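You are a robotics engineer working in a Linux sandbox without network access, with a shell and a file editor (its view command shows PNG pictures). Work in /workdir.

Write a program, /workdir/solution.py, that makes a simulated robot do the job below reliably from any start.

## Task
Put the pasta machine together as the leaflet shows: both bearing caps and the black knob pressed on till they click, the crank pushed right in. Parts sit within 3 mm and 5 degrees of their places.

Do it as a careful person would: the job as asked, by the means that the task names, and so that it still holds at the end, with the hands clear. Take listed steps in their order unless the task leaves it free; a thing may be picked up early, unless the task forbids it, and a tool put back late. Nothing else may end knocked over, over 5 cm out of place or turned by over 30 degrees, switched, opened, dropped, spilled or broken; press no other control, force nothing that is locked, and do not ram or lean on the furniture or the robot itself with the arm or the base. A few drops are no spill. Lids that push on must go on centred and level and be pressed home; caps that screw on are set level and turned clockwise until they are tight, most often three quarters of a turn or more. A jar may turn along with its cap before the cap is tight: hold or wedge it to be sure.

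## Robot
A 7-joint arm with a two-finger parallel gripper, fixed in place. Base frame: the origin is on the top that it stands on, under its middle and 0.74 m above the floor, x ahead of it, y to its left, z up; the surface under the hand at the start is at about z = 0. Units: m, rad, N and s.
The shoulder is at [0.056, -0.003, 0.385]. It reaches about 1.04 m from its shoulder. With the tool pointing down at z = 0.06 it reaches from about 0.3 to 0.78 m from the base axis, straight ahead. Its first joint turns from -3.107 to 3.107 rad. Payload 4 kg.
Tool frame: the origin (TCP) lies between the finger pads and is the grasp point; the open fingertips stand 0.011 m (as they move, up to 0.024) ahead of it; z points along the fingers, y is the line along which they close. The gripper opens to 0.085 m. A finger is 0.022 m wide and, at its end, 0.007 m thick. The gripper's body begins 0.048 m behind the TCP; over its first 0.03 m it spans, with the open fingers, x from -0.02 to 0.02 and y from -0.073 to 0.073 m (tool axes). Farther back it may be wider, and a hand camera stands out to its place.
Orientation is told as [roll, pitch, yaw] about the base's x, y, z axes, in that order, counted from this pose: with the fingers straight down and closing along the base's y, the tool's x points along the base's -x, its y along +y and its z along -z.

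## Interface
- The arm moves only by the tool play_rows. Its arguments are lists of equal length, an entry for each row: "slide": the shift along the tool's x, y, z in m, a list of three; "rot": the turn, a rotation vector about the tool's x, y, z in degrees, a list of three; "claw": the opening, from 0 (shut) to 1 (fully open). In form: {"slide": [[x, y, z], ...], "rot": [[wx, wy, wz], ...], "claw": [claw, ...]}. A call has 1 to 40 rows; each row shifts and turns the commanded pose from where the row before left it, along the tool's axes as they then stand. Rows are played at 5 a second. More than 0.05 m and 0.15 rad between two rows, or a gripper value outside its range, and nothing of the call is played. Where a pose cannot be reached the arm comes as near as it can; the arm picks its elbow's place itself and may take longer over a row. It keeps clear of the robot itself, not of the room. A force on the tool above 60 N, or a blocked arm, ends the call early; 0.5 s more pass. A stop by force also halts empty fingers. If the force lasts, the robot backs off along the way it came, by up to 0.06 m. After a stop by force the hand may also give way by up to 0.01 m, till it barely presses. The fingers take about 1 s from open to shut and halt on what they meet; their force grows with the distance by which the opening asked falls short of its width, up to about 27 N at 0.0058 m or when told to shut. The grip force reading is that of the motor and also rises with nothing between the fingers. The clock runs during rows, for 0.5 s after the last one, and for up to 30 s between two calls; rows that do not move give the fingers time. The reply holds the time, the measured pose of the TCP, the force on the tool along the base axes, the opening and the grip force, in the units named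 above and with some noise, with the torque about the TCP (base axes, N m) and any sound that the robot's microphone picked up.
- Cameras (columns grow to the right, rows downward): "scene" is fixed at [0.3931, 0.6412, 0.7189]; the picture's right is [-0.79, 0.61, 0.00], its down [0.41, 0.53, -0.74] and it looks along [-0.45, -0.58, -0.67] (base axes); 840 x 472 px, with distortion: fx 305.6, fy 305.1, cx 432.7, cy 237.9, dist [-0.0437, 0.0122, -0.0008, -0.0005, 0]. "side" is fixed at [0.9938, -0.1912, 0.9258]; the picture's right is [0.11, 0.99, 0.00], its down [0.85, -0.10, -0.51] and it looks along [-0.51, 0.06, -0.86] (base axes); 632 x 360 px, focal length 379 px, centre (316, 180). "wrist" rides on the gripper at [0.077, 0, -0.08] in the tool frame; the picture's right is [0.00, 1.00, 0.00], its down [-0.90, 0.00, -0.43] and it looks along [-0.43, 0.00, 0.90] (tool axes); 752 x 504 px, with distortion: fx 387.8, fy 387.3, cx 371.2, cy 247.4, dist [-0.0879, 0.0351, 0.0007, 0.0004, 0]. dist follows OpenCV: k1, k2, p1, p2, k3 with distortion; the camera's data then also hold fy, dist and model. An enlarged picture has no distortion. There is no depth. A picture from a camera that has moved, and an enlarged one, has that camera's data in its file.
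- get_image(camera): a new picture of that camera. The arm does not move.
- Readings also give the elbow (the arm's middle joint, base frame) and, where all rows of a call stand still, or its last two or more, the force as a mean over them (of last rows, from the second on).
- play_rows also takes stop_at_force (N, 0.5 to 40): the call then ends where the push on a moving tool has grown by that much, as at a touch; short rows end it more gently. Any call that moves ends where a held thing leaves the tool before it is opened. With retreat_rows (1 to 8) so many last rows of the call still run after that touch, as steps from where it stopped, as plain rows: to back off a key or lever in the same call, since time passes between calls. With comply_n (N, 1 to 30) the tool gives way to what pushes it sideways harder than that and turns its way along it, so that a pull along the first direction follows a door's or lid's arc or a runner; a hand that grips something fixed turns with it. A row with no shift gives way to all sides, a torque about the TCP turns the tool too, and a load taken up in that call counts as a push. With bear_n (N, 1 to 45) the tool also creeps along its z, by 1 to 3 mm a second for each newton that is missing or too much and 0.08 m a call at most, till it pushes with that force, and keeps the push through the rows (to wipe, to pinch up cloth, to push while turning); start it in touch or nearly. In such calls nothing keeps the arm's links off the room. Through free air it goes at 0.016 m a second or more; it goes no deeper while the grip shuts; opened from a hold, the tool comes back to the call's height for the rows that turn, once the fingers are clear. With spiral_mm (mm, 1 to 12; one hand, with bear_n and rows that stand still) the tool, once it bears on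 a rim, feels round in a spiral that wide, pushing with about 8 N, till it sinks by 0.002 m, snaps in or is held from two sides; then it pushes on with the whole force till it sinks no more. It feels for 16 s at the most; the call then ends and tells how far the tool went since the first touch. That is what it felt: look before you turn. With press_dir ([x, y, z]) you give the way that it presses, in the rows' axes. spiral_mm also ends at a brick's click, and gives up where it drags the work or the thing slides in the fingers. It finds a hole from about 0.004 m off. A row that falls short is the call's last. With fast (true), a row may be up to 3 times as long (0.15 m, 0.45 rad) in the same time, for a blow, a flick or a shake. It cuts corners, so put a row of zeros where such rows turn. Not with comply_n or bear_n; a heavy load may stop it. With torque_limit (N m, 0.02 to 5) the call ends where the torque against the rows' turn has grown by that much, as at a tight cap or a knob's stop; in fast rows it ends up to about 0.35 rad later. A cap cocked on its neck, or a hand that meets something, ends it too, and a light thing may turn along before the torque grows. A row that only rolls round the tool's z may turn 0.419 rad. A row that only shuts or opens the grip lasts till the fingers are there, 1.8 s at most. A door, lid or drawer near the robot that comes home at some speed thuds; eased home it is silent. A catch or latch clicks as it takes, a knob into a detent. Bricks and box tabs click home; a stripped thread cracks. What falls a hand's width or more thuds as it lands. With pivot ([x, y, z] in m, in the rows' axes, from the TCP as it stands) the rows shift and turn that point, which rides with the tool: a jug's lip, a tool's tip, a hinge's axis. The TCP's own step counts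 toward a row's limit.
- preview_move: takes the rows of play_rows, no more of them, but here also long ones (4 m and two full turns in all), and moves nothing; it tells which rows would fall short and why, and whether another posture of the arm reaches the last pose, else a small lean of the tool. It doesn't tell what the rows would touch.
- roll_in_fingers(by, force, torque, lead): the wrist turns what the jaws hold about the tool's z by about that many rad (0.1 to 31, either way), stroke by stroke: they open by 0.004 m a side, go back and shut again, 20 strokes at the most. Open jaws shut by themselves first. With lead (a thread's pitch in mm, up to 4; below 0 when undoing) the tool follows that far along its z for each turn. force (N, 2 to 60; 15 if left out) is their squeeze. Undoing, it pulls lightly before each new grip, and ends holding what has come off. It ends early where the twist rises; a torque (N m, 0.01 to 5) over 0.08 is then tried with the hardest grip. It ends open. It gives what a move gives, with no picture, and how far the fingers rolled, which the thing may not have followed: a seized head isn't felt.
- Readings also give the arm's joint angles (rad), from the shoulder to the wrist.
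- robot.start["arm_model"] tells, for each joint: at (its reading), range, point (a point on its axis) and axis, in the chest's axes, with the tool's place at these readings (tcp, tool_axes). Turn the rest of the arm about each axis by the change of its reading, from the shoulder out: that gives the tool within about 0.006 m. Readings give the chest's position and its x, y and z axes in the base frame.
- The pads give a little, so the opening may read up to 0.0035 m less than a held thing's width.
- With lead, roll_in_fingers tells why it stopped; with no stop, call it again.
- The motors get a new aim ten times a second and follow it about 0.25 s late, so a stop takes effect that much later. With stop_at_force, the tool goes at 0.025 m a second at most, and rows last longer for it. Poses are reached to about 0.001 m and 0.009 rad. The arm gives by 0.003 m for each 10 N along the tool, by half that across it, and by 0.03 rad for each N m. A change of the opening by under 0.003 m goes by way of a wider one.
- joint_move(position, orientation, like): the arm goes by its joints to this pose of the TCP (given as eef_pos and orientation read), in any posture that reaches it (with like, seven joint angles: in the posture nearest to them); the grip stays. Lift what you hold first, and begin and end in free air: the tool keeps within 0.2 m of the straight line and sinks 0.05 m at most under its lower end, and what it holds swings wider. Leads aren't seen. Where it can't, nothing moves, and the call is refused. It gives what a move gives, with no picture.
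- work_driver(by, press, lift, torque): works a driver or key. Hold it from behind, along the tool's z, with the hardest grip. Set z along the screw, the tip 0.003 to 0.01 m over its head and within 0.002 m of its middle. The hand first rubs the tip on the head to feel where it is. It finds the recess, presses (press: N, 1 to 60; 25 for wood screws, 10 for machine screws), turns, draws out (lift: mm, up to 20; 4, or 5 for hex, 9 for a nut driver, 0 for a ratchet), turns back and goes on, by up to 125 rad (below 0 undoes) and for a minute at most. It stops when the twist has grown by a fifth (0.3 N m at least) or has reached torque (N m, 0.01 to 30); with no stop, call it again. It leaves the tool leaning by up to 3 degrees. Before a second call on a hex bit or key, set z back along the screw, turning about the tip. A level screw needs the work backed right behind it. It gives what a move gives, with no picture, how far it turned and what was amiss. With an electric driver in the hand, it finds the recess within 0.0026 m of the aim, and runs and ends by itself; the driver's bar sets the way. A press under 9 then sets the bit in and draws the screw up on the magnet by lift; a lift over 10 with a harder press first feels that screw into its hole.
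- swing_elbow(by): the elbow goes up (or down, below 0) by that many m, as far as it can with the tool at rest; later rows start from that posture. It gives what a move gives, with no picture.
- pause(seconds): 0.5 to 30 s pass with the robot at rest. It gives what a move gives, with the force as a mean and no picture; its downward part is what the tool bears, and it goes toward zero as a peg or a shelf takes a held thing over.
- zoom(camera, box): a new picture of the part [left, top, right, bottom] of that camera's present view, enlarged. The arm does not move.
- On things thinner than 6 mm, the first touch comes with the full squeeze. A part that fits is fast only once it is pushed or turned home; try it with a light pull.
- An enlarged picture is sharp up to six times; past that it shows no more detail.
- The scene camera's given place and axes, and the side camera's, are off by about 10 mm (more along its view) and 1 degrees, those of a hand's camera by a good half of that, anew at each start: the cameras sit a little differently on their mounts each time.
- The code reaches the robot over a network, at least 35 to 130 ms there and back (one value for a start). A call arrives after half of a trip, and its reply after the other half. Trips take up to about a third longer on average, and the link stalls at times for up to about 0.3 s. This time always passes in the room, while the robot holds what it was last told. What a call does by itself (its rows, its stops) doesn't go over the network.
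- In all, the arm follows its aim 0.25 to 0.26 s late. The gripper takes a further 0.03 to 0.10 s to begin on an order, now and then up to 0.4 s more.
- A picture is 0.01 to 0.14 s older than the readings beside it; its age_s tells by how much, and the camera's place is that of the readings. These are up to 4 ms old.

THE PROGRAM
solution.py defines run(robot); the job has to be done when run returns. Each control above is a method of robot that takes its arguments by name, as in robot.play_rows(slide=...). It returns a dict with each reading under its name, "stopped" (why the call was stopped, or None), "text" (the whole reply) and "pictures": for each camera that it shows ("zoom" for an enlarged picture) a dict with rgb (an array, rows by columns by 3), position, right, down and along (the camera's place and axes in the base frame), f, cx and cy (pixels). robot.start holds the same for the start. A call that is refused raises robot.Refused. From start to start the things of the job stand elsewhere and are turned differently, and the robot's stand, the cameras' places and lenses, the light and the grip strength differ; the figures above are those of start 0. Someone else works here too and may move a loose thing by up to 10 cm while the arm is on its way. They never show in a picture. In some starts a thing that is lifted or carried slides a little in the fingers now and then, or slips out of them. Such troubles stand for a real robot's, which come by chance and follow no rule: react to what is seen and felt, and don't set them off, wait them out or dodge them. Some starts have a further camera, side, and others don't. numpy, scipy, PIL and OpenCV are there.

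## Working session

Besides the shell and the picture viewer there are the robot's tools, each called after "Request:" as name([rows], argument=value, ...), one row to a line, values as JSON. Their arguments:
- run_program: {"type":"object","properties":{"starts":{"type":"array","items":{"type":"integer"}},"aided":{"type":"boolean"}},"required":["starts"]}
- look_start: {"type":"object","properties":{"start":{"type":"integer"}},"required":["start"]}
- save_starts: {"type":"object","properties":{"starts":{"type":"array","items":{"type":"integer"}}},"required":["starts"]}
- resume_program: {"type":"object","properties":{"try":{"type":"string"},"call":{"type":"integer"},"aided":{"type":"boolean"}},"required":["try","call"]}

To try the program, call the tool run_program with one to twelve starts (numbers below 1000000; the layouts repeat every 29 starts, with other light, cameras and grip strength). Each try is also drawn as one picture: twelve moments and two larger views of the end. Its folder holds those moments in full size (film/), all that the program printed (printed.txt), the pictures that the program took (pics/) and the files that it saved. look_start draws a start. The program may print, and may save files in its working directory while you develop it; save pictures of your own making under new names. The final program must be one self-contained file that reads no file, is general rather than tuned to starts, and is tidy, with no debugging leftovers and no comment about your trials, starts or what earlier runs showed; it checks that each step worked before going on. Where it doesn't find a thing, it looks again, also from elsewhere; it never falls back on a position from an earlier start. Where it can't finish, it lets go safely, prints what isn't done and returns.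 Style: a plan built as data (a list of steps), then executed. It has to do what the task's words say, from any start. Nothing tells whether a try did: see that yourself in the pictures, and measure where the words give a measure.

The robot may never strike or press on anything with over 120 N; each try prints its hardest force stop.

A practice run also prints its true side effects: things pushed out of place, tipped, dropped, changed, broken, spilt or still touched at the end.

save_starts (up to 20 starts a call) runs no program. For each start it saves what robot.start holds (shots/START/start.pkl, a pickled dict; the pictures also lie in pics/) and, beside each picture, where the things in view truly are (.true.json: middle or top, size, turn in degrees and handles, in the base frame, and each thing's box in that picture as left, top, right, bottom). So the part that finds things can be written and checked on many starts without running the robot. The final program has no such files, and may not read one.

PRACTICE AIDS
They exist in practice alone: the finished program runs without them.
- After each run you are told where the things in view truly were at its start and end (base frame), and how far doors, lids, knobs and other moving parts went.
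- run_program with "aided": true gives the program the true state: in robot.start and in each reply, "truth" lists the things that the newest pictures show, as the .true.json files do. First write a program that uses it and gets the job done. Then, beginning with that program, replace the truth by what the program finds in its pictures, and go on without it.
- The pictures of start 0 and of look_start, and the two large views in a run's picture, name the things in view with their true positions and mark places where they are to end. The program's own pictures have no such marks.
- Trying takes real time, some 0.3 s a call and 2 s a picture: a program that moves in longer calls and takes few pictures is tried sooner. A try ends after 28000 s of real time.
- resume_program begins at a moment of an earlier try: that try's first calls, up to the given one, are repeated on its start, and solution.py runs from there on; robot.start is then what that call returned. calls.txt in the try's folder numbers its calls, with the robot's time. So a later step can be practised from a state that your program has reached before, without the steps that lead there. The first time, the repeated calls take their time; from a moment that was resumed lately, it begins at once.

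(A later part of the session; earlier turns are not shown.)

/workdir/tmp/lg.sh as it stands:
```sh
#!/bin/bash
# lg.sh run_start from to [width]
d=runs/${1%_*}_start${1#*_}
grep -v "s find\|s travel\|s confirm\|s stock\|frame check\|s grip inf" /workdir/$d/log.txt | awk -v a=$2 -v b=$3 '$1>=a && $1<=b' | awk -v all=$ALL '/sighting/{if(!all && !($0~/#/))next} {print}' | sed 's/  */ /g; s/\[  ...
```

```bash
cd /workdir && cat src/65_hand.py
```

```text
# ---------------------------------------------------------------- moving among the things

FRAME, LEAFLET, ROLLER_REST, STAND = frame_shape(), leaflet_shape(), roller_rest_shape(), stand_shape()
TABLE, ROOM_BEHIND = 'table', 0.27
HEIGHTS = np.array([0.07, 0.09, 0.12, 0.15, 0.18, 0.21, 0.24, 0.28, 0.33, 0.40])
SIDESTEPS = [np.eye(4)] + [turn(Z, way) @ shift(x=far) @ turn(Z, -way)
                           for far in (10, 20, 35, 50, 70) for way in range(0, 360, 45)]


@dataclass(eq=False)
class Part:
    kind: Kind
    pose: np.ndarray

    @property
    def middle(self):
        return carry(self.pose, self.kind.shape.middle)

    @property
    def skin(self):
        return carry(self.pose, self.kind.shape.skin)

    def sits(self, seat, leeway=1):
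        """Whether it has this pose, to within so many times the tolerance."""
        offsets = np.array([to_vector(inv(self.pose @ turn(Z, twin)) @ seat) for twin in self.kind.twins]) / leeway
        if self.kind.spin is not None:
            offsets[:, 3 + self.kind.spin] = 0
        return np.any((norm(offsets[:, :3], axis=1) < 2.5 * MM) & (np.degrees(norm(offsets[:, 3:], axis=1)) < 4.2))

    def coincides(self, other, tolerance):
        """Whether the two are alike and fill the same space, to within so many mm."""
        return self.kind is other.kind and cKDTree(self.skin).query(other.skin)[0].max() < tolerance * MM


@dataclass(eq=False)
class Grip:
    cost: float
    pose: np.ndarray               # the tool's, in the part's axes
    width: float                   # between the pads, mm
    opening: float                 # between the pads as they come, mm

    def clears(self, shape):
        """Whether the open hand can come to this grip without touching the shape."""
        points = hand_skin(round(self.opening))
        return all(shape.distance(carry(self.pose @ shift(z=-back), points), 3 * MM) > 2 * MM for back in (0, 12, 24))


def levelled(kind, T):
    """The pose of a round part, spun so that its y is level and its z is as upright as can be."""
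    if kind.spin is None:
        return T
    return max((T @ turn(kind.spin, angle) for angle in range(360)), key=lambda U: U[Z, Z] + U[Z, X] - abs(U[Z, Y]))


def grounded(kind, T):
    """The pose, turned like this one, in which a part lies on the table with its middle over the origin."""
    return pose(-np.r_[carry(T, kind.shape.middle)[:2], carry(T, kind.shape.hull)[:, Z].min()]) @ T


class Bench:
    """What is known to be where: the frame, the leaflet, the loose parts, and the steps whose parts are fitted."""

    def __init__(self):
        self.frame = self.leaflet = self.roller_rest = self.table = None
        self.loose, self.fitted = [], []
        self.astray = []               # parts that fell, or were otherwise not where they should be, as last known

    def things(self, *without):
        placed = [(shape, shape, T) for shape, T in ((FRAME, self.frame), (LEAFLET, self.leaflet),
                                                     (ROLLER_REST, self.roller_rest), (STAND, np.eye(4)))]
        placed += [(part, part.kind.shape, part.pose) for part in self.loose]
        placed += [(step, step.kind.shape, self.frame @ step.seat) for step in self.fitted]
        return [(shape, T) for thing, shape, T in placed if T is not None and thing not in without]

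    def clearance(self, points, *without):
        """How far the points stay from the table, the wall behind it and the things on it, in mm up to 30."""
        lowest = points[:, Z].min()
        least = 30 * MM if TABLE in without else min(lowest + 5 * MM * (lowest > 0), 30 * MM)
        if self.frame is not None:
            least = min(least, ROOM_BEHIND - ((points - SHOULDER) @ self.frame[:3, Y]).max())
        for shape, T in self.things(*without):
            margin = 8 * MM if shape is LEAFLET else 0
            least = shape.distance(carry(inv(T), points), least + margin) - margin
        return least / MM

    def hand_room(self, tool, gap, *without):
        points = carry(tool, hand_skin(round(gap)))
        return self.clearance(np.vstack([points, forearm(tool)]) if wrist_of(tool)[Z] < 0.34 else points, *without)

    def free_spots(self, part):
        """Places for a part within the stretch of table where things lay at first; near and roomy ones come first."""
        (axes, low, high), spots = self.table, []
        footprint = carry(grounded(part.kind, part.kind.rests[0]), part.kind.shape.skin)[::3] * [1, 1, 0]
        for x, y, yaw in itertools.product(*np.linspace(low, high, 19).T, range(0, 360, 30)):
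            spot = pose((x, y, 0)) @ turn(Z, yaw)
            points = carry(spot, footprint)
            inside = min((points[:, :2] - low).min(), (high - points[:, :2]).min()) / MM
            if inside > 0:
                spot, points = axes @ spot, carry(axes, points)
                room = min(self.clearance(np.vstack([points + 0.005 * UP, points + 0.055 * UP]), part, TABLE), inside + 15)
                if room > 14:
                    spots.append((norm((spot[:3, 3] - part.middle)[:2]) + 2 * abs(norm(spot[:3, 3]) - 0.5) - room / 70, spot))
        return [spot for _, spot in sorted(spots, key=lambda option: option[0])]

    def open_seats(self, kind):
        return [self.frame @ step.seat for step in PLAN if step.kind is kind and step not in self.fitted]

    def could_be(self, part):
        """Whether a part could lie like this: on the table and clear of the other things, or about where it belongs."""
        return (self.clearance(part.skin) > -5 and self.beyond(part.skin).min() == 0
                or any(part.sits(seat, 6) for seat in self.open_seats(part.kind)))

    def beyond(self, places):
        """How far these places lie out of the arm's reach, or in front of where things lay at first."""
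        far = np.maximum(norm(places[:, :2], axis=1) - 0.95, 0)
        if self.table is None:
            return far
        axes, low, _ = self.table
        return np.maximum(low[Y] - 0.05 - carry(inv(axes), places)[:, Y], far)

    def wanted(self, kind):
        return sum(step.kind is kind and step not in self.fitted for step in PLAN)

    def lose(self, part):
        self.loose = [other for other in self.loose if other is not part]
        self.astray.append(part)

    @contextlib.contextmanager
    def instead(self, part, stand_in):
        """For a while, reckons with another part in place of this one."""
        loose, self.loose = self.loose, [*(other for other in self.loose if other is not part), stand_in]
        try:
            yield stand_in
        finally:
            self.loose = loose

    def update(self, seen):
        """Takes in the parts that a survey has seen. One that may be a fallen part only gives a lead."""
        for kind in PLAINEST_FIRST:
            known, alike = ([part for part in parts if part.kind is kind] for parts in (self.loose, seen))
            new = [part for part in alike if not any(part.coincides(other, 10) for other in known)]
            gone = [part for part in known if not any(part.coincides(other, 10) for other in alike)]
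            if any(part.kind is kind for part in self.astray):
                self.astray += new
            else:
                self.loose = [part for part in self.loose if part not in gone[:len(new)]] + new
        if self.table is None and seen:
            extent = carry(inv(self.frame), np.vstack([carry(self.frame, FRAME.hull), *(part.skin for part in seen)]))
            self.table = self.frame, extent[:, :2].min(0), extent[:, :2].max(0) + [0, 0.1]
        rollers = [part.pose for part in seen if part.kind is ROLLER]
        if len(rollers) == 2 and abs(apart(*rollers)[0] - 60) < 5:
            self.roller_rest = flat(pose(np.mean(rollers, 0)[:3, 3], rollers[0][:3, :3]))


@functools.cache
def hand_skin(gap):
    return skin(hand_solids(gap))


@functools.cache
def hand_corners(gap):
    return np.vstack(hand_solids(gap)) * MM


def view_of(target, heading, tilt, distance):
    """The tool pose whose camera looks at the target, standing on its `heading` side."""
    return (pose(target) @ turn(Z, heading) @ TOOL_DOWN @ turn(Y, tilt - CAMERA_TILT) @ shift(z=-distance)
            @ turn(Y, CAMERA_TILT) @ pose(-CAMERA_AT))


class Hand(Arm):
    """The arm with its camera and the part that it holds, keeping clear of what is on the bench."""

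    def __init__(self, robot, bench):
        super().__init__(robot)
        self.bench, self.mount = bench, np.eye(4)
        self.held = self.in_hand = self.width = None

    def photo(self):
        reply = self.robot.get_image(camera='wrist')
        self.listen(reply)
        return Picture(reply['pictures']['wrist'], self.tool, self.gap, self.mount)

    def room(self, tool):
        room = self.bench.hand_room(tool, self.gap)
        if self.held:
            room = min(room, self.bench.clearance(carry(tool @ self.in_hand, self.held.kind.shape.skin)))
        return room

    def keeps(self, room, path):
        return all(self.room(T) >= room for T in path)

    def way_out(self, start):
        """The nearest pose beside this one from which the hand can rise, and the room that it has on the way."""
        here = self.room(start)
        for room in (8, min(here, 8) - 2, min(here, 8) - 4):
            for aside in SIDESTEPS:
                beside = aside @ start
                if (self.keeps(room, straight(beside, raised(beside, 0.28), 10))
                        and self.keeps(min(room, here - 1), straight(start, beside, 5))
                        and reachable(beside) >= reachable(start)):
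                    return beside, room
        return start, -np.inf

    def travel(self, goal):
        """Goes up, across and down to the goal, by the shortest such way that is clear of everything."""
        if self.room(goal) < -3:
            raise NoWay('there is no room for the hand')
        for lowest, room in ((0, 15), (0.2, 15), (0.27, 6)):
            with contextlib.suppress(NoWay):
                for up, down in self.ways(goal, lowest, room):
                    note('travel', up[-1][Z,3], down[-1][Z,3], self.joints, joints_for(down[-1]))
                    self.go([T for T in up[1:] if T[Z, 3] > self.aim[Z, 3] - MM])
                    if self.can_swing(self.joints, down[-1], room / 3):
                        self.swing(joints_for(down[-1]))
                        return self.go(down[-2::-1])
        raise NoWay('there is no clear way')

    def ways(self, goal, lowest, room):
        """Paths up from here and up from the goal, between whose tops the arm can swing; the lowest come first."""
        ups, downs = ([path for path in self.ways_up(start) if path[-1][Z, 3] > lowest] for start in (self.aim, goal))
        downs = [down for down in downs if reachable(*down[::-1], leeway=0.08)]
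        for up, down in sorted(itertools.product(ups, downs), key=lambda way: sum(path[-1][Z, 3] ** 2 for path in way)):
            if up[-1][Z, 3] > self.aim[Z, 3] - MM and self.can_swing(postures(up, self.joints)[-1], down[-1], room):
                yield up, down

    def ways_up(self, start):
        """The clear paths from a pose, by way of one beside it, up to each of the heights."""
        beside, room = self.way_out(start)
        paths = [[start] + straight(start, beside, 8) * (not np.allclose(start, beside))]
        for height in HEIGHTS[HEIGHTS > start[Z, 3] + 0.01]:
            rise = straight(paths[-1][-1], raised(beside, height))
            if not self.keeps(room, rise):
                break
            paths.append(paths[-1] + rise)
        return paths

    def can_swing(self, joints, goal, room):
        across = swung(joints, joints_for(goal))
        low = min(T[Z, 3] for T in across) < 0.06 and apart(across[0], goal)[0] > 30
        return not low and self.keeps(room, across)

    def rise(self):
        beside = self.way_out(self.aim)[0]
        self.play(straight(self.aim, beside, 8) + straight(beside, raised(beside, 0.3)))
        self.aim = self.tool

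    def shift_by(self, offset, pace=8):
        self.go(straight(self.aim, pose(offset * MM) @ self.aim, pace))

    def look_from(self, views):
        """A picture from the first of these tool poses that the open hand can take."""
        for T in views:
            if reachable(T) and self.bench.hand_room(T, 85) > 16:
                self.travel(T)
                self.fingers(85)
                return self.photo()
        raise NoWay('there is no place to look from')

    def look_at_held(self):
        """Takes a picture and brings the pose of the part in the fingers up to date, if enough of it shows."""
        picture, kind, before = self.photo(), self.held.kind, self.tool @ self.in_hand
        axes = self.tool @ shift(z=finger_reach(self.width) - 7)
        with contextlib.suppress(Trouble):
            found, support = confirm([picture], kind.shape, before, self.bench.things(), axes,
                                     HELD_STILL, ROLLING if kind is CRANK else SLIDING)
            note('held', Part(kind, found), picture, support, to_vector(inv(axes) @ found @ inv(before) @ axes), self.gap, self.reply['contact_force'])
            if support > 0.35:
                self.in_hand = inv(self.tool) @ found
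        return picture

    def draw_out(self, distance):
        """Draws the held part out of where it lies: upward if that way is clear, else along the roomiest line."""
        def crowding(way):
            rooms = np.array([self.room(pose(way * far * MM) @ self.aim) for far in steps])
            return np.sum(np.maximum(np.minimum(steps / 3, 4) - rooms, 0) + 3 * np.maximum(-rooms, 0)) + 2 * (1 - way[Z])
        steps = distance * np.array([0.15, 0.3, 0.5, 0.75, 1])
        ways = [UP] if crowding(UP) < 3 else sorted([UP, *directions(120)[:56]], key=crowding)
        start = self.aim
        for way in ways[:4]:
            goal = pose(way * distance * MM) @ start
            stopped = self.feel(goal, 5, 16)
            note('draw out', way, distance, stopped, self.reply['contact_force'], self.room(self.aim))
            if not stopped:
                return
            self.play(straight(self.aim, start, 4))
        raise Trouble('it is stuck')

    def put_down(self):
        """Lowers the held part onto whatever is under it and lets go."""
        height = carry(self.tool @ self.in_hand, self.held.kind.shape.hull)[:, Z].min()
        self.feel(pose(-UP * (height + 3 * MM)) @ self.aim, 4, 6)
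        self.bench.lose(Part(self.held.kind, self.tool @ self.in_hand))
        self.let_go(12, 40)

    def let_go(self, slack, distance=20):
        """Opens the fingers a little and draws them off."""
        self.fingers(self.width + slack)
        note('open', self.gap, self.reply['contact_force'], self.reply['text'])
        self.held = None
        self.shift_by(-distance * self.aim[:3, Z], 7)
```

```bash
cd /workdir && sed -n 1,300p src/70_job.py
```

```text
# ---------------------------------------------------------------- taking stock

# Each view is a target in the frame's axes, a heading away from the robot, a tilt and a distance.
OVERVIEWS = [((-200, 0, 0), 0, 25, 560), ((180, 0, 0), 0, 10, 560)]
FAR_VIEWS = [((0, -15, 60), 35, 15, 420), ((0, -15, 60), -20, 0, 290), ((0, -15, 60), -75, 10, 330)]
NEAR_VIEWS = [((0, -40, 50), -70, -20, 170), ((-90, 0, 100), -120, 0, 150), ((90, -10, 100), -120, 0, 150),
              ((90, -10, 100), 70, 10, 140), ((-90, 0, 100), 70, 10, 140), ((0, -40, 50), 120, -20, 180)]
REGIONS = [(0, -120, 0), (-250, -110, 0), (230, -110, 0), (230, 100, 0), (0, 120, 0), (-250, 100, 0)]
SEARCH_VIEWS = [(region, 0, 20, 380) for region in REGIONS]
FROM_ALL_SIDES = (-135, -10), (-65, -15), (0, 25), (0, -10), (65, -15), (135, -10)


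class Stocktaker:
    """Looks over the table and tells the bench what is where."""

    def __init__(self, hand):
        self.hand, self.bench = hand, hand.bench
        self.tint, self.measured = None, False

    def views(self, views):
        """Pictures from these views, or from poses like them; views that cannot be had are left out."""
        pictures = []
        for target, heading, tilt, distance in views:
            target = carry(self.bench.frame, np.array(target) * MM)
            poses = [view_of(target, bearing(target - SHOULDER) + heading, tilt + lean, distance + more)
                     for lean in (0, -15, 15, -25, 30) for more in (0, 25, 50, 100, -50)]
            with contextlib.suppress(NoWay):
                pictures.append(self.hand.look_from(poses))
        return pictures

    def find_frame(self):
        """Makes sure from high above that the frame is where it was, or else finds it."""
        bench, pictures = self.bench, []
        for heading in (0, -25, 25):
            target = carry(pose(SHOULDER * [1, 1, 0]) @ turn(Z, heading), np.array([0.38, 0, 0]))
            pictures.append(self.hand.look_from([view_of(target, heading, 25, 680)]))
            if self.tint is None:
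                self.tint = table_tint(pictures[0])
            if bench.frame is not None:
                found, support = refine(pictures, FRAME, bench.frame, bench.things(FRAME), bench.frame, ON_TABLE)
                note('frame check', support, apart(found, bench.frame))
                if support > 0.6:
                    if apart(found, bench.frame)[0] > 2.5 or apart(found, bench.frame)[1] > 1:
                        bench.frame, self.measured = found, False
                    return pictures
            found = Survey(pictures, self.tint, [(STAND, np.eye(4))], bench.beyond).find(FRAME)
            if found is not None:
                bench.frame, self.measured = found, False
                return pictures
        raise Trouble('the frame was not found')

    def measure_frame(self, pictures, earlier=()):
        """Sets the frame's pose and the camera's mount from these pictures, and corrects earlier ones by it."""
        bench, hand = self.bench, self.hand
        frame, mount, support = calibrate(pictures, FRAME, bench.frame, bench.things(FRAME), hand.mount)
        note('frame', len(pictures), frame, to_vector(mount), support)
        if support < 0.45:
            raise Trouble('the views of the frame do not agree')
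        bench.frame, hand.mount = frame, mount
        for picture in earlier:
            picture.pose = picture.stated @ mount

    def survey(self, pictures):
        """The parts that lie ready on the table."""
        bench = self.bench
        survey = Survey(pictures, self.tint, bench.things(LEAFLET, *bench.loose), bench.beyond)
        leaflet = survey.find(LEAFLET)
        bench.leaflet = bench.leaflet if leaflet is None else leaflet
        found = [(kind, survey.find(kind.shape, kind.rests, 180 if 180 in kind.twins else 360))
                 for kind in PLAINEST_FIRST for _ in range(bench.wanted(kind))]
        return [Part(kind, T) for kind, T in found if T is not None]

    def take_stock(self):
        """Measures the frame, and lists the loose parts."""
        bench = self.bench
        pictures, far = [*self.find_frame(), *self.views(OVERVIEWS)], []
        if not self.measured:
            far = self.views(FAR_VIEWS)
            self.measure_frame(far, pictures)
        seen = self.survey(pictures + far)
        if not bench.loose and (bench.leaflet is None or len(seen) + len(bench.astray) < len(PLAN) - len(bench.fitted)):
            seen = self.survey(pictures + far + self.views(SEARCH_VIEWS))
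        bench.update(seen)
        note('stock', *bench.loose, 'astray', *bench.astray)
        if not self.measured:
            self.measure_frame(far + self.views(NEAR_VIEWS))
            self.measured = True

    def look_round(self, kind, place, distance, hints=()):
        """The likeliest poses of a part near this place, as seen from all sides."""
        bench = self.bench
        target = carry(inv(bench.frame), place) / MM
        with bench.instead(None, Part(kind, hints[0])) if hints else contextlib.nullcontext():
            pictures = self.views([(target, heading, tilt, distance) for heading, tilt in FROM_ALL_SIDES])
        if not pictures:
            return []
        hints = [*hints, *(seat for seat in bench.open_seats(kind) if norm((seat[:3, 3] - place)[:2]) < 0.15)]
        found = sightings(Survey(pictures, self.tint, bench.things(), bench.beyond), kind.shape, place, hints)
        for s in found[:4]: note('sighting', Part(kind, s.pose), s.evidence, s.share, bench.clearance(Part(kind, s.pose).skin), *pictures[:2 * (s is found[0])])
        return [sighting for sighting in found if sighting.evidence > 15 and bench.could_be(Part(kind, sighting.pose))]

    def hunt(self, kind):
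        """Finds a part that may lie anyhow: first where it was last known to be, then all over the table."""
        bench, searched = self.bench, []
        leads = [(part.middle, [part.pose]) for part in reversed(bench.astray) if part.kind is kind]
        for place, hints in leads + [(carry(bench.frame, np.array(region) * MM), []) for region in REGIONS]:
            if all(norm((place - other)[:2]) > 0.09 for other in searched):
                searched.append(place)
                found = self.look_round(kind, place * [1, 1, 0] + 0.03 * UP, 320, hints)
                hints = [sighting.pose for sighting in found if sighting.share > 0.2][:3]
                closer = self.look_round(kind, Part(kind, hints[0]).middle, 200, hints) if hints else []
                if closer and closer[0].share > 0.3:
                    bench.astray = [part for part in bench.astray if part.kind is not kind]
                    bench.loose.append(Part(kind, levelled(kind, closer[0].pose)))
                    return bench.loose[-1]
        raise Missing('it was not found')


# ---------------------------------------------------------------- carrying out the plan

ATTEMPTS, SEARCHES = 14, 3
APPROACH = 28
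HANGING_LOOSE, SOCKET_MOUTH = shift(x=8) @ turn(Z, 4), shift(x=24)
NUDGES = [(0, 0, 0), (0, 0, 0), (0, 0.8, 0), (0, -0.8, 0), (0.8, 0, 0.8), (-0.8, 0, -0.8)]


def usual_grips(part):
    """The grips by which a part is put in."""
    kind = part.kind
    for side, tilt, offset in itertools.product(kind.sides, range(-60, 65, 5), kind.offsets):
        T = shift(*kind.hold) @ side @ shift(x=offset) @ TOOL_DOWN @ turn(Y, tilt)
        slants = np.array([np.radians(tilt), np.arccos(np.clip(-(part.pose @ T)[Z, Z], -1, 1))])
        if np.abs(slants).max() < 1.1:
            past = np.min((kind.depth - 11 * np.abs(np.sin(slants))) / np.cos(slants))
            T = T @ shift(z=past - finger_reach(kind.width))
            yield Grip(abs(tilt - kind.tilt) / 10 + abs(offset) / 10 + strain(part.pose @ T), T, kind.width, kind.width + 14)


def any_grips(part):
    """The grips by which a part may be taken up, however it lies, with the hand clear of the table."""
    kind = part.kind
    for (line, width), twin, angle, side in itertools.product(kind.holds, kind.twins, range(0, 360, 10), EITHER_END):
        axes = turn(Z, twin) @ line @ turn(Y, angle) @ side
        slant = np.degrees(np.arccos(np.clip(-(part.pose @ axes)[Z, Z], -1, 1)))
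        for past in (12, 8, 4, 1, -2) if slant < 78 else ():
            T = axes @ shift(z=past - finger_reach(width))
            if min(carry(part.pose @ T, hand_corners(gap))[:, Z].min() for gap in (width, width + 12)) > 1.2 * MM:
                lever = norm(np.cross(line[:3, 3] - kind.shape.middle, line[:3, Y])) / MM
                cost = (12 - past) ** 2 / 50 + lever * (1 + kind.weight) / 40 + (slant / 40) ** 2
                yield Grip(cost, T, width, width + 10)


def release(kind, rest, grip):
    """The cost of setting a part down so that it comes to this rest, and the pose in which to let go of it.

    Where the hand would meet the table, the part is tilted on an edge, but less than would topple it.
    """
    body, hand = carry(rest, kind.shape.hull), carry(rest @ grip.pose, hand_corners(grip.opening))
    back, tilts = -(rest @ grip.pose)[:3, Z], np.radians(np.arange(0, 91, 3))
    heading = turn(Z, bearing(back))[:3, :3]
    ups = np.outer(np.cos(tilts), UP) + np.outer(np.sin(tilts), heading[:, X])
    lowest, slants = (body @ ups.T).min(0), np.degrees(np.arccos(np.clip(ups @ back, -1, 1)))
    heights, middles = np.maximum(lowest - (hand @ ups.T).min(0) + MM, 0), ups @ carry(rest, kind.shape.middle) - lowest
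    toppling = tilts[1 + np.argmax(np.diff(middles[1:], append=0) < 0)]
    falls = heights + middles - middles[0]
    costs = (4 * (tilts > 0) + 9 * (tilts / toppling) ** 2 + heights / (2 * MM) + falls / MM * (2 + kind.weight) / 40
             + (slants / 50) ** 2 + 99 * ((slants > 78) | (tilts > toppling)))
    i = costs.argmin()
    edge = body[(body @ ups[i]).argmin()]
    tipped = from_vector(np.r_[edge * [1, 1, 0] + heights[i] * UP, -tilts[i] * heading[:, Y]]) @ pose(-edge)
    return costs[i], tipped @ rest


@dataclass(eq=False)
class Landing:
    """A way for a part to lie on the table after it has been set down."""
    rest: np.ndarray
    cost: float = 0                # of what is then left to do till it lies ready
    onward: list = ()              # the grips that do it, in the axes of the spot where it lies


def landings(part):
    """The ways in which a part may be set down: ready, or else so that one more move makes it ready."""
    kind = part.kind
    found = [Landing(grounded(kind, rest)) for rest in kind.rests]
    ready = [landing.rest for landing in found]
    for rest, twins in ((part.pose, (0,)), *((side, kind.twins) for side in kind.halfway)):
        rest = grounded(kind, rest)
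        options = sorted(((grip.cost + min(release(kind, goal, grip)[0] for goal in ready), grip)
                          for grip in any_grips(Part(kind, rest))), key=lambda option: option[0])
        options = list(itertools.islice((option for option in options if option[1].clears(kind.shape)), 12))
        if options:
            least = min(options[0][0], 60)
            onward = [replace(grip, pose=rest @ grip.pose) for cost, grip in options if cost < options[0][0] + 2]
            found += [Landing(rest @ turn(Z, twin), 3 + least, onward) for twin in twins]
    return found


class Job:
    def __init__(self, robot):
        self.bench = Bench()
        self.hand = Hand(robot, self.bench)
        self.stocktaker = Stocktaker(self.hand)
        self.tried = []

    # -------- picking up and setting down

    def misgiving(self, part, grip):
        """A cost for each grip like this one that has been tried in vain, so that others get their turn."""
        likes = [turn(Z, twin) @ grip.pose @ side for twin in part.kind.twins for side in EITHER_END]
        unlike = [min(norm((T - tried)[:3] / [1.4, 1.4, 1.4, 0.025]) for T in likes) for tried in self.tried]
        return 5 * np.exp(-np.square(unlike)).sum()

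    def room_for(self, part, grip):
        """How far the open hand stays from the things round the part as it comes to grip it, in mm."""
        tool = part.pose @ grip.pose
        return min(self.bench.hand_room(tool @ shift(z=-back), grip.opening - 2, part) for back in (0, 14, APPROACH))

    def fitting_grip(self, step, part):
        """The grip that suits both taking the part and putting it in, and the pose in which it goes in; or None."""
        bench, least, best = self.bench, np.inf, None
        back = pose(bench.frame[:3, :3] @ step.way * 30 * MM)
        seats = [(rank, step.seat @ lean @ turn(Z, twin)) for rank, lean in enumerate(step.leans) for twin in step.kind.twins]
        options = [(grip.cost + rank + strain(bench.frame @ seat @ grip.pose) + self.misgiving(part, grip), grip, seat)
                   for grip in usual_grips(part) if reachable(part.pose @ grip.pose) for rank, seat in seats]
        for cost, grip, seat in sorted(options, key=lambda option: option[0]):
            tool = bench.frame @ seat @ grip.pose
            if cost < least and reachable(back @ tool) and within_reach(tool) and within_reach(part.pose @ grip.pose):
                here, there = self.room_for(part, grip), bench.hand_room(tool, grip.width + step.slack, part)
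                cost += max(0, 6 - here) + max(0, 7 - there) / 2
                if here > 0 and there > -3 and cost < least:
                    least, best = cost, (grip, seat)
        note('grip', least, best and self.room_for(part, best[0]), best and best[0].pose, best and joints_for(part.pose @ best[0].pose), best and joints_for(bench.frame @ best[1] @ best[0].pose))
        return best


    def can_take(self, part, grip):
        return within_reach(part.pose @ grip.pose) and self.room_for(part, grip) > 4

    def places(self, step, part, grip, landing, spots):
        """Where to let go of a part held this way so that the work can go on, and how it should then lie."""
        bench, shape, tipped = self.bench, part.kind.shape, release(part.kind, landing.rest, grip)[1]
        roomy = (spot for spot in spots if reachable(T := spot @ tipped @ grip.pose) and strain(T) < 1.7 and within_reach(T)
                 and all(bench.clearance(carry(spot @ U, shape.skin), part, TABLE) > 8 for U in (tipped, landing.rest))
                 and all(bench.hand_room(pose(UP * 4 * MM) @ T @ shift(z=-back), grip.opening, part) > 8 for back in (0, 40)))
        for spot in itertools.islice(roomy, 40 if landing.onward else 20):
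            with bench.instead(part, Part(part.kind, spot @ landing.rest)) as stand_in:
                if landing.onward:
                    suits = any(self.can_take(stand_in, replace(g, pose=inv(landing.rest) @ g.pose)) for g in landing.onward)
                else:
                    suits = self.fitting_grip(step, stand_in)
            if suits:
                yield spot @ tipped, spot @ landing.rest

    def righting_grip(self, step, part):
        """The grip that brings a part nearest to lying ready."""
        spots, goals, options, clear = self.bench.free_spots(part), landings(part), [], []
        for grip in any_grips(part):
            if reachable(tool := part.pose @ grip.pose):
                cost = grip.cost + strain(tool) + self.misgiving(part, grip)
                options += [(cost + goal.cost + release(part.kind, goal.rest, grip)[0], grip, goal) for goal in goals]
        for cost, grip, goal in sorted(options, key=lambda option: option[0]):
            if cost > 99 or sum(option[0] < cost for option in clear) >= 30:
                break
            if sum(option[2] is goal for option in clear if option[0] < cost) < 10 and grip.clears(part.kind.shape):
                if within_reach(part.pose @ grip.pose) and (room := self.room_for(part, grip)) > 0:
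                    clear.append((cost + max(0, 4 - room) ** 2 / 2, grip, goal))
        for cost, grip, goal in sorted(clear, key=lambda option: option[0]):
            if any(self.places(step, part, grip, goal, spots)):
                note('righting', part, len(options), cost, grip.cost, grip.pose, grip.width, self.room_for(part, grip), goal.rest, goal.cost, release(part.kind, goal.rest, grip)[1])
                return grip
        self.bench.lose(part)
        raise Trouble('there is no way to hold it')

    def look_at(self, part, picture):
        """Brings the pose of a loose part up to date, unless other things hide it."""
        shape, others, middle = part.kind.shape, self.bench.things(part), pose(part.middle)
        if not in_view(picture, shape, part.pose, others):
            return
        found = refine([picture], shape, part.pose, others, middle, ON_TABLE)[0]
        backing = Match(picture, shape, found, others, 4).backing(flat(found))
        note('look', Part(part.kind, found), picture, backing, to_vector(inv(middle) @ found @ inv(part.pose) @ middle))
        if backing < 0.42 or norm(carry(found, shape.middle) - part.middle) > 8 * MM:
            raise Trouble('it is not where it was')
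        part.pose = found

    def reach_for(self, part, grip):
        """Closes the fingers on a loose part."""
        hand = self.hand

        def tool(back=0):
            return part.pose @ grip.pose @ shift(z=-back)

        self.look_at(part, hand.look_from(aside @ raised(pose(UP * up * MM) @ tool(100 - up), 0)
                                          for aside in SIDESTEPS for up in (40, 70, 100)))
        hand.fingers(grip.opening)
        hand.travel(tool(APPROACH))
        hand.settle(tool(APPROACH), 1.0)
```

```bash
cd /workdir && sed -n 300,600p src/70_job.py; cat dev/dbg.py
```

```text
        hand.settle(tool(APPROACH), 1.0)
        self.look_at(part, hand.photo())
        self.tried.append(grip.pose)
        if not hand.feel(tool(), 4, 6):
            hand.settle(tool(), 0.8, 2)
        elif apart(hand.tool, tool())[0] > 2.5:
            hand.play(straight(hand.aim, tool(APPROACH), 6))
            raise Trouble('the fingers met something on their way')
        hand.fingers(0)
        note('closed', hand.gap, hand.reply['grasp_force'], hand.reply['contact_force'], to_vector(inv(tool()) @ hand.tool))
        if not max(grip.width - 7, 0.5) < hand.gap < grip.width + 4:
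            hand.fingers(grip.opening)
            hand.play(straight(hand.aim, tool(APPROACH), 6))
            raise Trouble('the fingers did not close on it')

    def pick(self, part, grip):
        hand, bench = self.hand, self.bench
        try:
            self.reach_for(part, grip)
        except Trouble:
            bench.lose(part)
            raise
        bench.loose.remove(part)
        hand.held, hand.in_hand, hand.width, hand.clicked = part, inv(hand.tool) @ part.pose, grip.width, False
        if bench.clearance(part.skin + UP * part.kind.lift * MM) > 6:
            hand.shift_by(UP * part.kind.lift, 6)
        else:
            hand.draw_out(45)
        hand.look_at_held()

    def bring_to_free_spot(self, step):
        """Brings the held part over a place for it. Gives the pose in which to let go, and how it should then lie."""
        hand = self.hand
        part, grip = Part(hand.held.kind, hand.tool @ hand.in_hand), Grip(0, inv(hand.in_hand), hand.width, hand.width + 10)
        spots = self.bench.free_spots(part)
        options = [(goal.cost + release(part.kind, goal.rest, grip)[0], goal) for goal in landings(part)]
        for cost, goal in sorted(options, key=lambda option: option[0]):
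            for tipped, lying in self.places(step, part, grip, goal, spots) if cost < 99 else ():
                with contextlib.suppress(NoWay):
                    hand.travel(pose(UP * 20 * MM) @ tipped @ grip.pose)
                    return tipped, lying, not goal.onward and max(apart(tipped, lying)) < 2
        hand.put_down()
        raise Trouble('there is no place to set it down')

    def set_aside(self, step):
        """Sets the held part down on a free spot, lying as nearly ready as the grip allows."""
        hand, bench = self.hand, self.bench
        tipped, lying, ready = self.bring_to_free_spot(step)
        part = Part(hand.held.kind, lying)
        hand.look_at_held()
        hand.feel(pose(UP * 4 * MM) @ tipped @ inv(hand.in_hand), 4, 6)
        hand.feel(pose(UP * -3 * MM * (max(apart(tipped, lying)) < 2)) @ tipped @ inv(hand.in_hand), 1.2, 5)
        note('aside', ready, tipped, hand.tool @ hand.in_hand, hand.reply['text'])
        bench.loose.append(part)
        hand.let_go(10, 20 if ready else 45)
        if not ready:
            hand.rise()
            bench.lose(part)

    # -------- putting in

    def follow_frame(self, pictures, others):
        """Checks that the frame is still there, and follows it if it has been shifted a little."""
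        bench = self.bench
        found, support = confirm(pictures, FRAME, bench.frame, others, bench.frame, STANDING_STILL, ON_TABLE)
        note('local', to_vector(inv(bench.frame) @ found), support)
        distance, angle = apart(found, bench.frame)
        if support < 0.5:
            self.stocktaker.measured = False
            raise Trouble('the frame is not where it was')
        if distance > 1 or angle > 0.5:
            bench.frame = found

    def put_in(self, step, seat):
        """Brings the held part through the step's gates to its seat, by sight and by touch."""
        hand, bench = self.hand, self.bench

        def tool_for(distance, nudge=(0, 0, 0)):
            return bench.frame @ shift(*(np.multiply(step.way, distance) + nudge)) @ seat @ inv(hand.in_hand)

        def distance():
            return (inv(bench.frame) @ hand.tool @ hand.in_hand - seat)[:3, 3] @ step.way / MM

        def enters(gate, nudge):
            hand.feel(tool_for(gate + 4), 4, 7)
            hand.look_at_held()
            hand.settle(tool_for(gate + 2, nudge))
            before = hand.in_hand
            hand.feel(tool_for(gate - 4, nudge), 1.2, 7)
            hand.look_at_held()
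            note('entered', gate, to_vector(inv(bench.frame @ seat) @ hand.tool @ hand.in_hand), hand.reply['text'])
            return apart(before, hand.in_hand)[1] < 1.5 and distance() < max(gate - 2.5, 2.5)

        def sinks():
            if distance() > 5:
                hand.feel(tool_for(3), 4, 7)
            for pace, force in ((1, 7), (0.6, 4), (0.6, 8)):
                hand.feel(tool_for(-2.5), pace, force)
                hand.look_at_held()
                note('down', to_vector(inv(bench.frame @ seat) @ hand.tool @ hand.in_hand), hand.reply['text'])
                if distance() < 2.8 or hand.clicked:
                    return True
            return distance() < 5

        hand.travel(tool_for(step.gates[0] + 14))
        picture = hand.look_at_held()
        self.follow_frame([picture], [*bench.things(FRAME), (step.kind.shape, hand.tool @ hand.in_hand)])
        try:
            if not all(any(enters(gate, nudge) for nudge in NUDGES) for gate in step.gates) or not sinks():
                raise Trouble('it does not go in')
        except Trouble:
            hand.play(straight(hand.aim, tool_for(step.gates[0] + 14), 4))
            raise
        bench.fitted.append(step)
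        hand.let_go(step.slack)


    # -------- pushing home and checking

    def press(self, step, force):
        """Presses on the middle of a fitted part with the fingertips."""
        hand, seat, (gap, height) = self.hand, self.bench.frame @ step.seat, step.press
        poses = [(abs(tilt) / 5, seat @ shift(z=height) @ side @ TOOL_DOWN @ turn(Y, tilt) @ shift(z=-finger_reach(gap)))
                 for side in step.kind.sides for tilt in range(-20, 25, 5)]
        poses = [(cost + strain(T) + apart(T, hand.aim)[1] / 60, T) for cost, T in poses
                 if within_reach(T) and self.bench.hand_room(T, gap, step) > 1]
        if not poses:
            raise Trouble('there is no room to press on it')
        top = min(poses, key=lambda option: option[0])[1]
        over = pose(UP * 12 * MM) @ top
        if apart(hand.aim, over)[0] > 25 or apart(hand.aim, over)[1] > 12:
            hand.travel(pose(UP * 25 * MM) @ top)
        hand.fingers(gap)
        hand.settle(over, 1, 1)
        hand.feel(pose(UP * -0.6 * force * MM) @ top, 1, force)
        note('press', to_vector(inv(top) @ hand.tool), hand.reply['contact_force'], hand.reply['text'])
        hand.go(straight(hand.aim, over, 8))

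    def push_crank_in(self, step):
        """Takes the hanging crank at its bend, which sets its arm upright, lifts it level and pushes it right in."""
        hand, bench = self.hand, self.bench
        part = self.inspect(step, HANGING_LOOSE)
        seat = bench.frame @ step.seat
        out, _, _, _, sideways, droop = to_vector(inv(seat) @ part.pose)
        hanging = seat @ SOCKET_MOUTH @ from_vector(np.array([0, 0, 0, 0, sideways, droop])) @ inv(SOCKET_MOUTH) @ pose((out, 0, 0))
        grips = [shift(52, 18, 0) @ turn(X, -90) @ turn(Z, heading) @ turn(Y, tilt) @ shift(z=-finger_reach(10))
                 for heading in (0, 180) for tilt in (0, -10, 10, -20, 20)]
        grips = [T for T in grips if within_reach(hanging @ T) and bench.hand_room(seat @ T, 40, step) > 3]
        if not grips:
            raise Trouble('there is no room to push it')
        grip = min(grips, key=lambda T: strain(hanging @ T))
        hand.travel(pose(UP * 0.05) @ hanging @ grip)
        hand.fingers(40)
        hand.feel(hanging @ grip, 4, 6)
        hand.settle(hanging @ grip)
        hand.fingers(0)
        note('regrip', hand.gap, hand.reply['contact_force'], inv(bench.frame) @ hanging)
        if abs(hand.gap - CRANK.width) < 4:
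            level = seat @ inv(hanging) @ hand.tool
            hand.settle(pose(seat[:3, X] * out) @ level, 0.5, 2)
            hand.feel(pose(seat[:3, X] * -6 * MM) @ level, 0.7, 8)
            note('pushed', to_vector(inv(seat) @ hand.tool @ inv(level) @ seat), hand.reply['contact_force'], hand.reply['text'])
        hand.fingers(18)
        hand.shift_by(-20 * hand.aim[:3, Z], 7)

    def disown(self, step):
        """Counts the step's part as astray, unless it has clicked on."""
        if not self.hand.clicked:
            self.bench.fitted.remove(step)
            self.bench.lose(Part(step.kind, self.bench.frame @ step.seat))

    def inspect(self, step, offset=np.eye(4)):
        """The part at the step's place, or at this offset from it, as seen from above and from the front."""
        hand, bench, shape = self.hand, self.bench, step.kind.shape
        middle = carry(bench.frame @ step.seat, shape.middle)
        pictures = []
        for headings, tilts in (((0, 180), (10, 0, 20)), ((-90, -65, -115), (-20, -10))):
            views = [(rank / 4, view_of(middle, bearing(bench.frame[:3, X]) + heading, tilt, distance))
                     for rank, (distance, tilt) in enumerate(itertools.product((180, 220, 260), tilts)) for heading in headings]
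            views.sort(key=lambda view: view[0] + np.abs(joints_for(view[1]) - hand.joints).max() / 4)
            pictures.append(hand.look_from(T for _, T in views))
        self.follow_frame(pictures, bench.things(FRAME))
        seat, others = bench.frame @ step.seat, bench.things(step)
        axes, doubt = (seat @ SOCKET_MOUTH, DANGLING) if step.kind is CRANK else (seat, ASKEW)
        found, support = confirm(pictures, shape, seat @ offset, others, axes, SITTING, doubt)
        if support < 0.55:
            found, support = refine(pictures, shape, seat @ offset, others, axes, 1.5 * doubt)
        note('seated', Part(step.kind, found), *pictures, support, to_vector(inv(seat) @ found))
        if support < 0.55:
            self.disown(step)
            raise Trouble('it is not to be seen at its place')
        return Part(step.kind, found)


    def drive_home(self, step):
        if step.kind is CRANK:
            self.push_crank_in(step)
        for _ in range(2):
            if step.clicks and not self.hand.clicked:
                self.press(step, 40)
        if step.clicks and not self.hand.clicked:
            raise Trouble('no click was heard')
        if self.inspect(step).sits(self.bench.frame @ step.seat):
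            return
        if step.press:
            self.press(step, 8)
            if self.inspect(step).sits(self.bench.frame @ step.seat):
                return
        if step.kind is not CRANK:
            self.disown(step)
        raise Trouble('it does not sit in its place')

    # -------- the steps


    def fetch(self, kind):
        """The part of this kind to take next. One that has gone astray comes first."""
        bench = self.bench
        parts = [part for part in bench.loose if part.kind is kind]
        if len(parts) < bench.wanted(kind):
            return self.stocktaker.hunt(kind)
        return min(parts, key=lambda part: norm(part.pose[:3, 3]))

    def advance(self, step):
        """Does the step, or else brings its part to where it can be done from. Tells whether the step is done."""
        bench = self.bench
        if step not in bench.fitted:
            part = self.fetch(step.kind)
            if part.sits(bench.frame @ step.seat, 6 if step.kind is CRANK else 1):
                bench.loose.remove(part)
                bench.fitted.append(step)
                self.hand.clicked = False
            elif choice := self.fitting_grip(step, part):
                self.pick(part, choice[0])
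                self.tried.pop()
                self.put_in(step, choice[1])
            else:
                self.pick(part, self.righting_grip(step, part))
                self.set_aside(step)
                return False
        self.drive_home(step)
        return True

    def free_hand(self, step):
        """Sets down whatever the hand holds and rises clear of the table."""
        if self.hand.held:
            self.set_aside(step)
        self.hand.rise()

    def carry_out(self, step):
        """Tries the step, taking stock anew after any trouble. Gives the trouble that remained, if any."""
        hand, trouble, searches, self.tried = self.hand, None, 0, []
        for _ in range(ATTEMPTS):
            try:
                if trouble or not self.stocktaker.measured:
                    self.free_hand(step)
                    self.stocktaker.take_stock()
                trouble = None
                if self.advance(step):
                    return None
            except Trouble as error:
                note('TROUBLE', str(error), self.hand.reply['text'])
                trouble, searches = error, searches + isinstance(error, Missing)
                if isinstance(error, Slip) and hand.held:
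                    self.bench.lose(Part(hand.held.kind, hand.tool @ hand.in_hand))
                    hand.held = None
                if searches == SEARCHES:
                    break
        return trouble or Trouble('it could not be turned the right way up')


def run(robot):
    job = Job(robot)
    for index, step in enumerate(PLAN):
        note('STEP', step.title)
        trouble = job.carry_out(step)
        if trouble:
            print(f'Not done: {step.title} ({trouble}).')
            for later in PLAN[index + 1:]:
                print(f'Not done: {later.title}.')
            break
    else:
        print('The pasta machine is put together.')
    with contextlib.suppress(Trouble):
        job.free_hand(step)


import pickle, os, time, traceback, warnings
warnings.filterwarnings('ignore','Gimbal')
np.set_printoptions(precision=2, suppress=True, linewidth=200)
LOG=open('log.txt','w'); COUNT=[0]; JOB=[None]; CALLS=[0]
def fmt(w):
    if isinstance(w,np.ndarray) and w.shape==(4,4): return '<%s %s>'%(w[:3,3]*1e3,Rotation.from_matrix(w[:3,:3]).as_euler('xyz',degrees=True))
    if isinstance(w,np.ndarray) and w.shape==(6,) and np.abs(w[:3]).max()<0.2: return '[%s %s]'%(w[:3]*1e3,np.degrees(w[3:]))
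    if isinstance(w,(float,np.floating)): return '%.2f'%w
    if isinstance(w,tuple): return '('+' '.join(fmt(x) for x in w)+')'
    if isinstance(w,Part): return w.kind.name+fmt(w.pose)
    if isinstance(w,str) and 'eef_pos' in w: return ' | '.join(l for l in w.split('\n') if l.split(':')[0] not in ('time_s','eef_pos','orientation','contact_force','torque','finger_gap','grasp_force','joint angles','elbow','chest position','chest axes','mean force') and not l.startswith('joints allow')).replace('the force on the tool changed by as much as was asked; the commanded pose now lies on the row\'s line, as far along as the tool got','TOUCH')[:400]
    return str(w)
def note(*words):
    job=JOB[0]; out=[]
    if words[0]=='STEP': checkpoint(job,[s.title for s in PLAN].index(words[1]))
    if words[0]=='TROUBLE': print('%d TROUBLE'%CALLS[0],STEPNAME[0],'-',words[1]); checkpoint(job,'c%d'%CALLS[0])
    if words[0]=='STEP': STEPNAME[0]=words[1][:14]
    for w in words:
        if isinstance(w,Picture):
            im=(255*(w.rgb[:,:,::-1]/255.)**0.7).astype(np.uint8).copy()
            im[w.free==0]//=2
            for p in words:
                if isinstance(p,Part):
                    with contextlib.suppress(Trouble):
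                        pts,_,_=outline_in(w,p.kind.shape,p.pose,[(s,T) for s,T in job.bench.things() if s is not p.kind.shape],0.002)
                        for q in w.project(pts): cv2.circle(im,tuple((q*16).astype(int)),11,(0,255,0),-1,cv2.LINE_AA,4)
            COUNT[0]+=1; cv2.putText(im,'%d %s'%(COUNT[0],words[0]),(5,20),0,0.6,(0,255,255),2)
            cv2.imwrite('o%03d.jpg'%COUNT[0],im,[cv2.IMWRITE_JPEG_QUALITY,88]); out.append('#%d'%COUNT[0])
        else: out.append(fmt(w))
    if words[0] in ('closed','down'): out.append(str(np.array(job.hand.reply['joint angles'])))
    print('%4d %.0fs'%(CALLS[0],job.hand.reply['time_s'] if job else 0),*out,file=LOG,flush=True)
STEPNAME=['']
class Spy:
    def __init__(s,robot): s.robot=robot; s.start=robot.start; s.Refused=robot.Refused; s.pics=[]
    def __getattr__(s,name):
        f=getattr(s.robot,name)
        def g(**k):
            try: r=f(**k); CALLS[0]+=1
            except s.Refused as e: note('REFUSED',name,str(e)[:300],np.array(k.get('like',[]))); raise
            if r.get('stopped') and 'as was asked' not in r['stopped']: note('STOPPED',r['text'],np.array(r['eef_pos']),np.array(r['joint angles']))
            elif 'heard' in r['text']: note('HEARD',[l for l in r['text'].split('\n') if 'heard' in l])
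            if name=='get_image' and JOB[0]:
                h=JOB[0].hand; d=dict(r['pictures'][k['camera']]); d['rgb']=cv2.imencode('.jpg',d['rgb'],[cv2.IMWRITE_JPEG_QUALITY,95])[1]
                s.pics.append(dict(call=CALLS[0],data=d,tool=h.tool,gap=h.gap,truth=r.get('truth'),mount=h.mount,state=state(JOB[0])))
            return r
        return g
KINDS={k.name:k for k in PLAINEST_FIRST}
def from_truth(t):
    c=np.array(t['centre']); yaw=t['yaw']; base=pose([c[0],c[1],0])
    if t['name']=='pasta machine frame': return base@turn(Z,yaw)@shift(8.8,20)
    if t['name']=='leaflet': return base@turn(Z,yaw)@shift(0,-96.5)
    if t['name']=='crank': return base@turn(Z,yaw)@shift(-62.8,-36.4)@CRANK.rests[0]
    if t['name']=='steel roller': return base@turn(Z,yaw+90)@ROLLER.rests[0]
    return base@turn(Z,yaw)
def state(job):
    b,h,s=job.bench,job.hand,job.stocktaker
    return dict(mount=h.mount,frame=b.frame,leaflet=b.leaflet,rest=b.roller_rest,loose=[(p.kind.name,p.pose) for p in b.loose],fitted=[PLAN.index(x) for x in b.fitted],aim=h.aim,claw=h.claw,held=h.held and (h.held.kind.name,h.held.pose),in_hand=h.in_hand,tint=s.tint,measured=s.measured,clicked=h.clicked,width=h.width,table=b.table,astray=[(p.kind.name,p.pose) for p in b.astray])
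def restore(job,d):
    b,h,s=job.bench,job.hand,job.stocktaker
    h.mount,b.frame,b.leaflet=d['mount'],d['frame'],d['leaflet']; b.loose=[Part(KINDS[n],T) for n,T in d['loose']]; b.fitted=[PLAN[i] for i in d['fitted']]
    b.roller_rest=d.get('rest'); h.width=d.get('width'); b.table=d.get('table',(b.frame,np.array([-.35,-.2]),np.array([.31,.25]))); b.astray=[Part(KINDS[n],T) for n,T in d.get('astray',[])]
    h.aim,h.claw,h.in_hand,h.clicked=d['aim'],d['claw'],d['in_hand'],d['clicked']; h.held=d['held'] and Part(KINDS[d['held'][0]],d['held'][1]); s.tint,s.measured=d['tint'],d['measured']
def checkpoint(job,tag):
    pickle.dump(state(job),open('state_%s.pkl'%tag,'wb'))
_init=Job.__init__
def _job_init(job,robot): _init(job,robot); JOB[0]=job
Job.__init__=_job_init
_run=run
def run(robot):
    spy=Spy(robot)
    try: _run(spy)
    except Exception: traceback.print_exc(); print(traceback.format_exc()[-600:],file=LOG,flush=True)
    finally: pickle.dump(spy.pics,open('pics.pkl','wb'))
```

```bash
cd /workdir && tmp/lg.sh 034_236 440 560 260
```

```text
 440 632s held crank<[345.59 -72.26 96.32] [0.14 -0.17 134.85]> #96 0.64 [[-0.04 0.01 0.04] [-0.02 0.01 0.02]] 10.30 [0.3, 0.1, -0.6]
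 440 632s local [[-0.29 -0.03 0.] [0. -0. 0.01]] 0.89
 442 633s held crank<[353.05 -79.2 93.06] [1.02 -1.93 134.61]> #97 0.74 [[0.39 -0.27 1.44] [-0.84 -1.76 0.3]] 10.30 [0.1, -0.1, -1.3]
 449 638s held crank<[355.1 -83.22 94.34] [-0.18 -0.53 135.22]> #98 0.69 [[0.02 0.1 0.06] [0.16 0.04 0.01]] 10.30 [-3.4, 4.3, -0.7]
 449 638s entered 18 [[17.76 1.2 -0.82] [-0.17 -0.52 0.18]] 
 451 640s held crank<[352.25 -79.39 95.2] [-0.36 -0.01 135.09]> #99 0.72 [[-0.12 0.13 -0.03] [0.06 0. -0.06]] 10.30 [0.0, 0.1, -1.8]
 458 645s held crank<[355.77 -82.64 94.13] [-0.24 -0.33 134.59]> #100 0.67 [[0.07 -0.16 0.17] [0.4 0.09 0.16]] 10.30 [-5.0, 4.5, -0.8]
 458 645s entered 18 [[17.69 0.32 -1.03] [-0.24 -0.32 -0.45]] 
 460 647s held crank<[353.73 -80.23 96.28] [-0.31 0.37 134.7]> #101 0.69 [[-0.08 0.16 -0.02] [0.06 0.01 -0.]] 10.30 [1.0, -0.4, 0.0]
 467 652s held crank<[355.28 -82.93 94.98] [0.01 -0.91 135.33]> #102 0.76 [[0.04 -0.05 0.03] [0.21 0.03 -0.09]] 10.30 [-4.1, 4.4, -0.3]
 467 652s entered 18 [[17.83 0.87 -0.19] [0.02 -0.9 0.29]] 
 469 654s held crank<[352.86 -78.94 95.27] [0.05 -0.23 134.78]> #103 0.66 [[-0.05 -0.16 0.01] [0.19 0.05 0.03]] 10.30 [0.0, 0.9, -0.8]
 476 659s held crank<[355.5 -82.91 94.78] [0.41 -0.36 135.33]> #104 0.67 [[-0.1 0.29 -0.07] [-0.02 -0.01 -0.01]] 10.30 [-3.0, 4.0, -1.4]
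 476 659s entered 18 [[17.69 0.7 -0.38] [0.42 -0.35 0.29]] 
 478 660s held crank<[352.37 -79.14 95.41] [0.24 0.19 135.31]> #105 0.67 [[-0.05 -0.23 -0.] [0.17 0.04 0.01]] 10.30 [0.9, 0.1, -0.9]
 485 666s held crank<[356.22 -81.57 95.32] [-0. -0.29 135.31]> #106 0.67 [[0.04 0.09 0.01] [0.19 0.04 -0.02]] 10.30 [-3.3, 2.3, -1.0]
 485 666s entered 18 [[18.13 -0.75 0.15] [-0. -0.28 0.27]] 
 487 667s held crank<[353.98 -78.42 95.79] [-0.25 0.25 135.29]> #107 0.71 [[-0.05 0.1 -0.05] [0.12 0.03 -0.06]] 10.30 [-0.3, 0.8, -1.1]
 494 673s held crank<[355.16 -82.93 94.11] [-0.34 -0.33 135.14]> #108 0.72 [[0.02 -0.01 0.03] [0.21 0.05 -0.03]] 10.30 [0.6, 0.9, -1.1]
 494 673s entered 18 [[17.92 0.96 -1.05] [-0.33 -0.32 0.1]] stopped in row 5: TOUCH
 495 674s TROUBLE it does not go in 
 495 674s grip 2.39 6.56 <[33.27 -0. 19.79] [180. 5. 180.]> [0.27 0.9 0. 2.17 1. 0.2 0.57] [-0.29 0.62 0. 2.29 -0.13 0.32 -0.37]
 500 692s held crank<[389.78 68.29 28.2] [-2.97 -1.05 -74.89]> #109 0.82 [[-1.06 0.14 -0.93] [0.5 3.77 -0.37]] 10.30 [-0.4, -0.3, -0.5]
 502 695s aside True <[390.28 69.63 5.33] [-2.4 -4.8 -75.22]> <[389.34 69. 4.14] [-2.15 -4.82 -75.07]> 
 503 696s open 20.40 [0.2, -0.7, 0.5] 
 514 714s grip 2.39 6.56 <[33.27 -0. 19.79] [180. 5. 180.]> [0.27 0.9 0. 2.17 1. 0.2 0.57] [-0.29 0.62 0. 2.29 -0.13 0.32 -0.37]
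 518 723s look crank<[390.56 67.09 5.34] [-2.4 -4.79 -75.22]> #110 0.59 [[0.29 -2.54 0.01] [0. -0. 0.01]]
 524 729s look crank<[389.77 70.17 5.34] [-2.4 -4.79 -75.41]> #111 0.67 [[-0.97 2.91 0.] [0. 0. -0.2]]
 528 734s closed 9.80 26.00 [0.6, 0.6, 0.5] [[0.04 -0.09 -0.49] [0.13 0.11 0.19]] [0.34 0.9 0.09 2.18 0.69 0.15 0.86]
 530 735s held crank<[389.32 71.39 15.06] [-2.35 -4.77 -75.67]> #112 0.66 [[0.01 -0.1 0.11] [-0.01 0.03 0.26]] 9.80 [-0.2, 0.1, -1.5]
 535 747s held crank<[345.2 -71.01 95.65] [0.03 0.26 135.29]> #113 0.71 [[-0.23 0.07 0.05] [0.11 0.04 0.04]] 9.80 [-0.4, -0.1, -0.4]
 535 747s local [[-0.57 -0.05 -0.01] [0. 0. 0.03]] 0.94
 537 748s held crank<[352.67 -78.39 95.41] [0.08 0.25 135.27]> #114 0.70 [[0.11 0.14 0.02] [-0.05 -0.02 -0.09]] 9.80 [0.1, 0.2, -1.8]
 541 752s held crank<[358.67 -84.67 94.71] [-0.16 -0.14 134.71]> #115 0.65 [[-0.08 -0.25 0.08] [0.26 0.02 0.19]] 9.80 [-0.1, -0.2, -0.8]
 541 752s entered 18 [[14.21 -0.29 -0.45] [-0.16 -0.13 -0.33]] 
 544 755s held crank<[370.65 -96.82 94.5] [-0.31 -0.12 134.68]> #116 0.72 [[0.18 0.05 0.1] [0.14 0.01 -0.16]] 9.80 [-0.1, 0.2, -1.1]
 544 755s down [[-2.86 -0.16 -0.66] [-0.31 -0.12 -0.36]] [-0.3 0.62 -0. 2.28 -0.13 0.33 -0.37]
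 545 756s open 18.40 [0.0, -0.4, 0.9] 
 553 766s local [[-0.15 0.47 0.01] [0. -0. -0.21]] 0.78
 553 766s seated crank<[366.54 -92.77 96.19] [-82.64 4.32 136.27]> #117 #118 0.83 [[8.91 -1.03 -0.12] [7.31 -0.95 4.4]]
```

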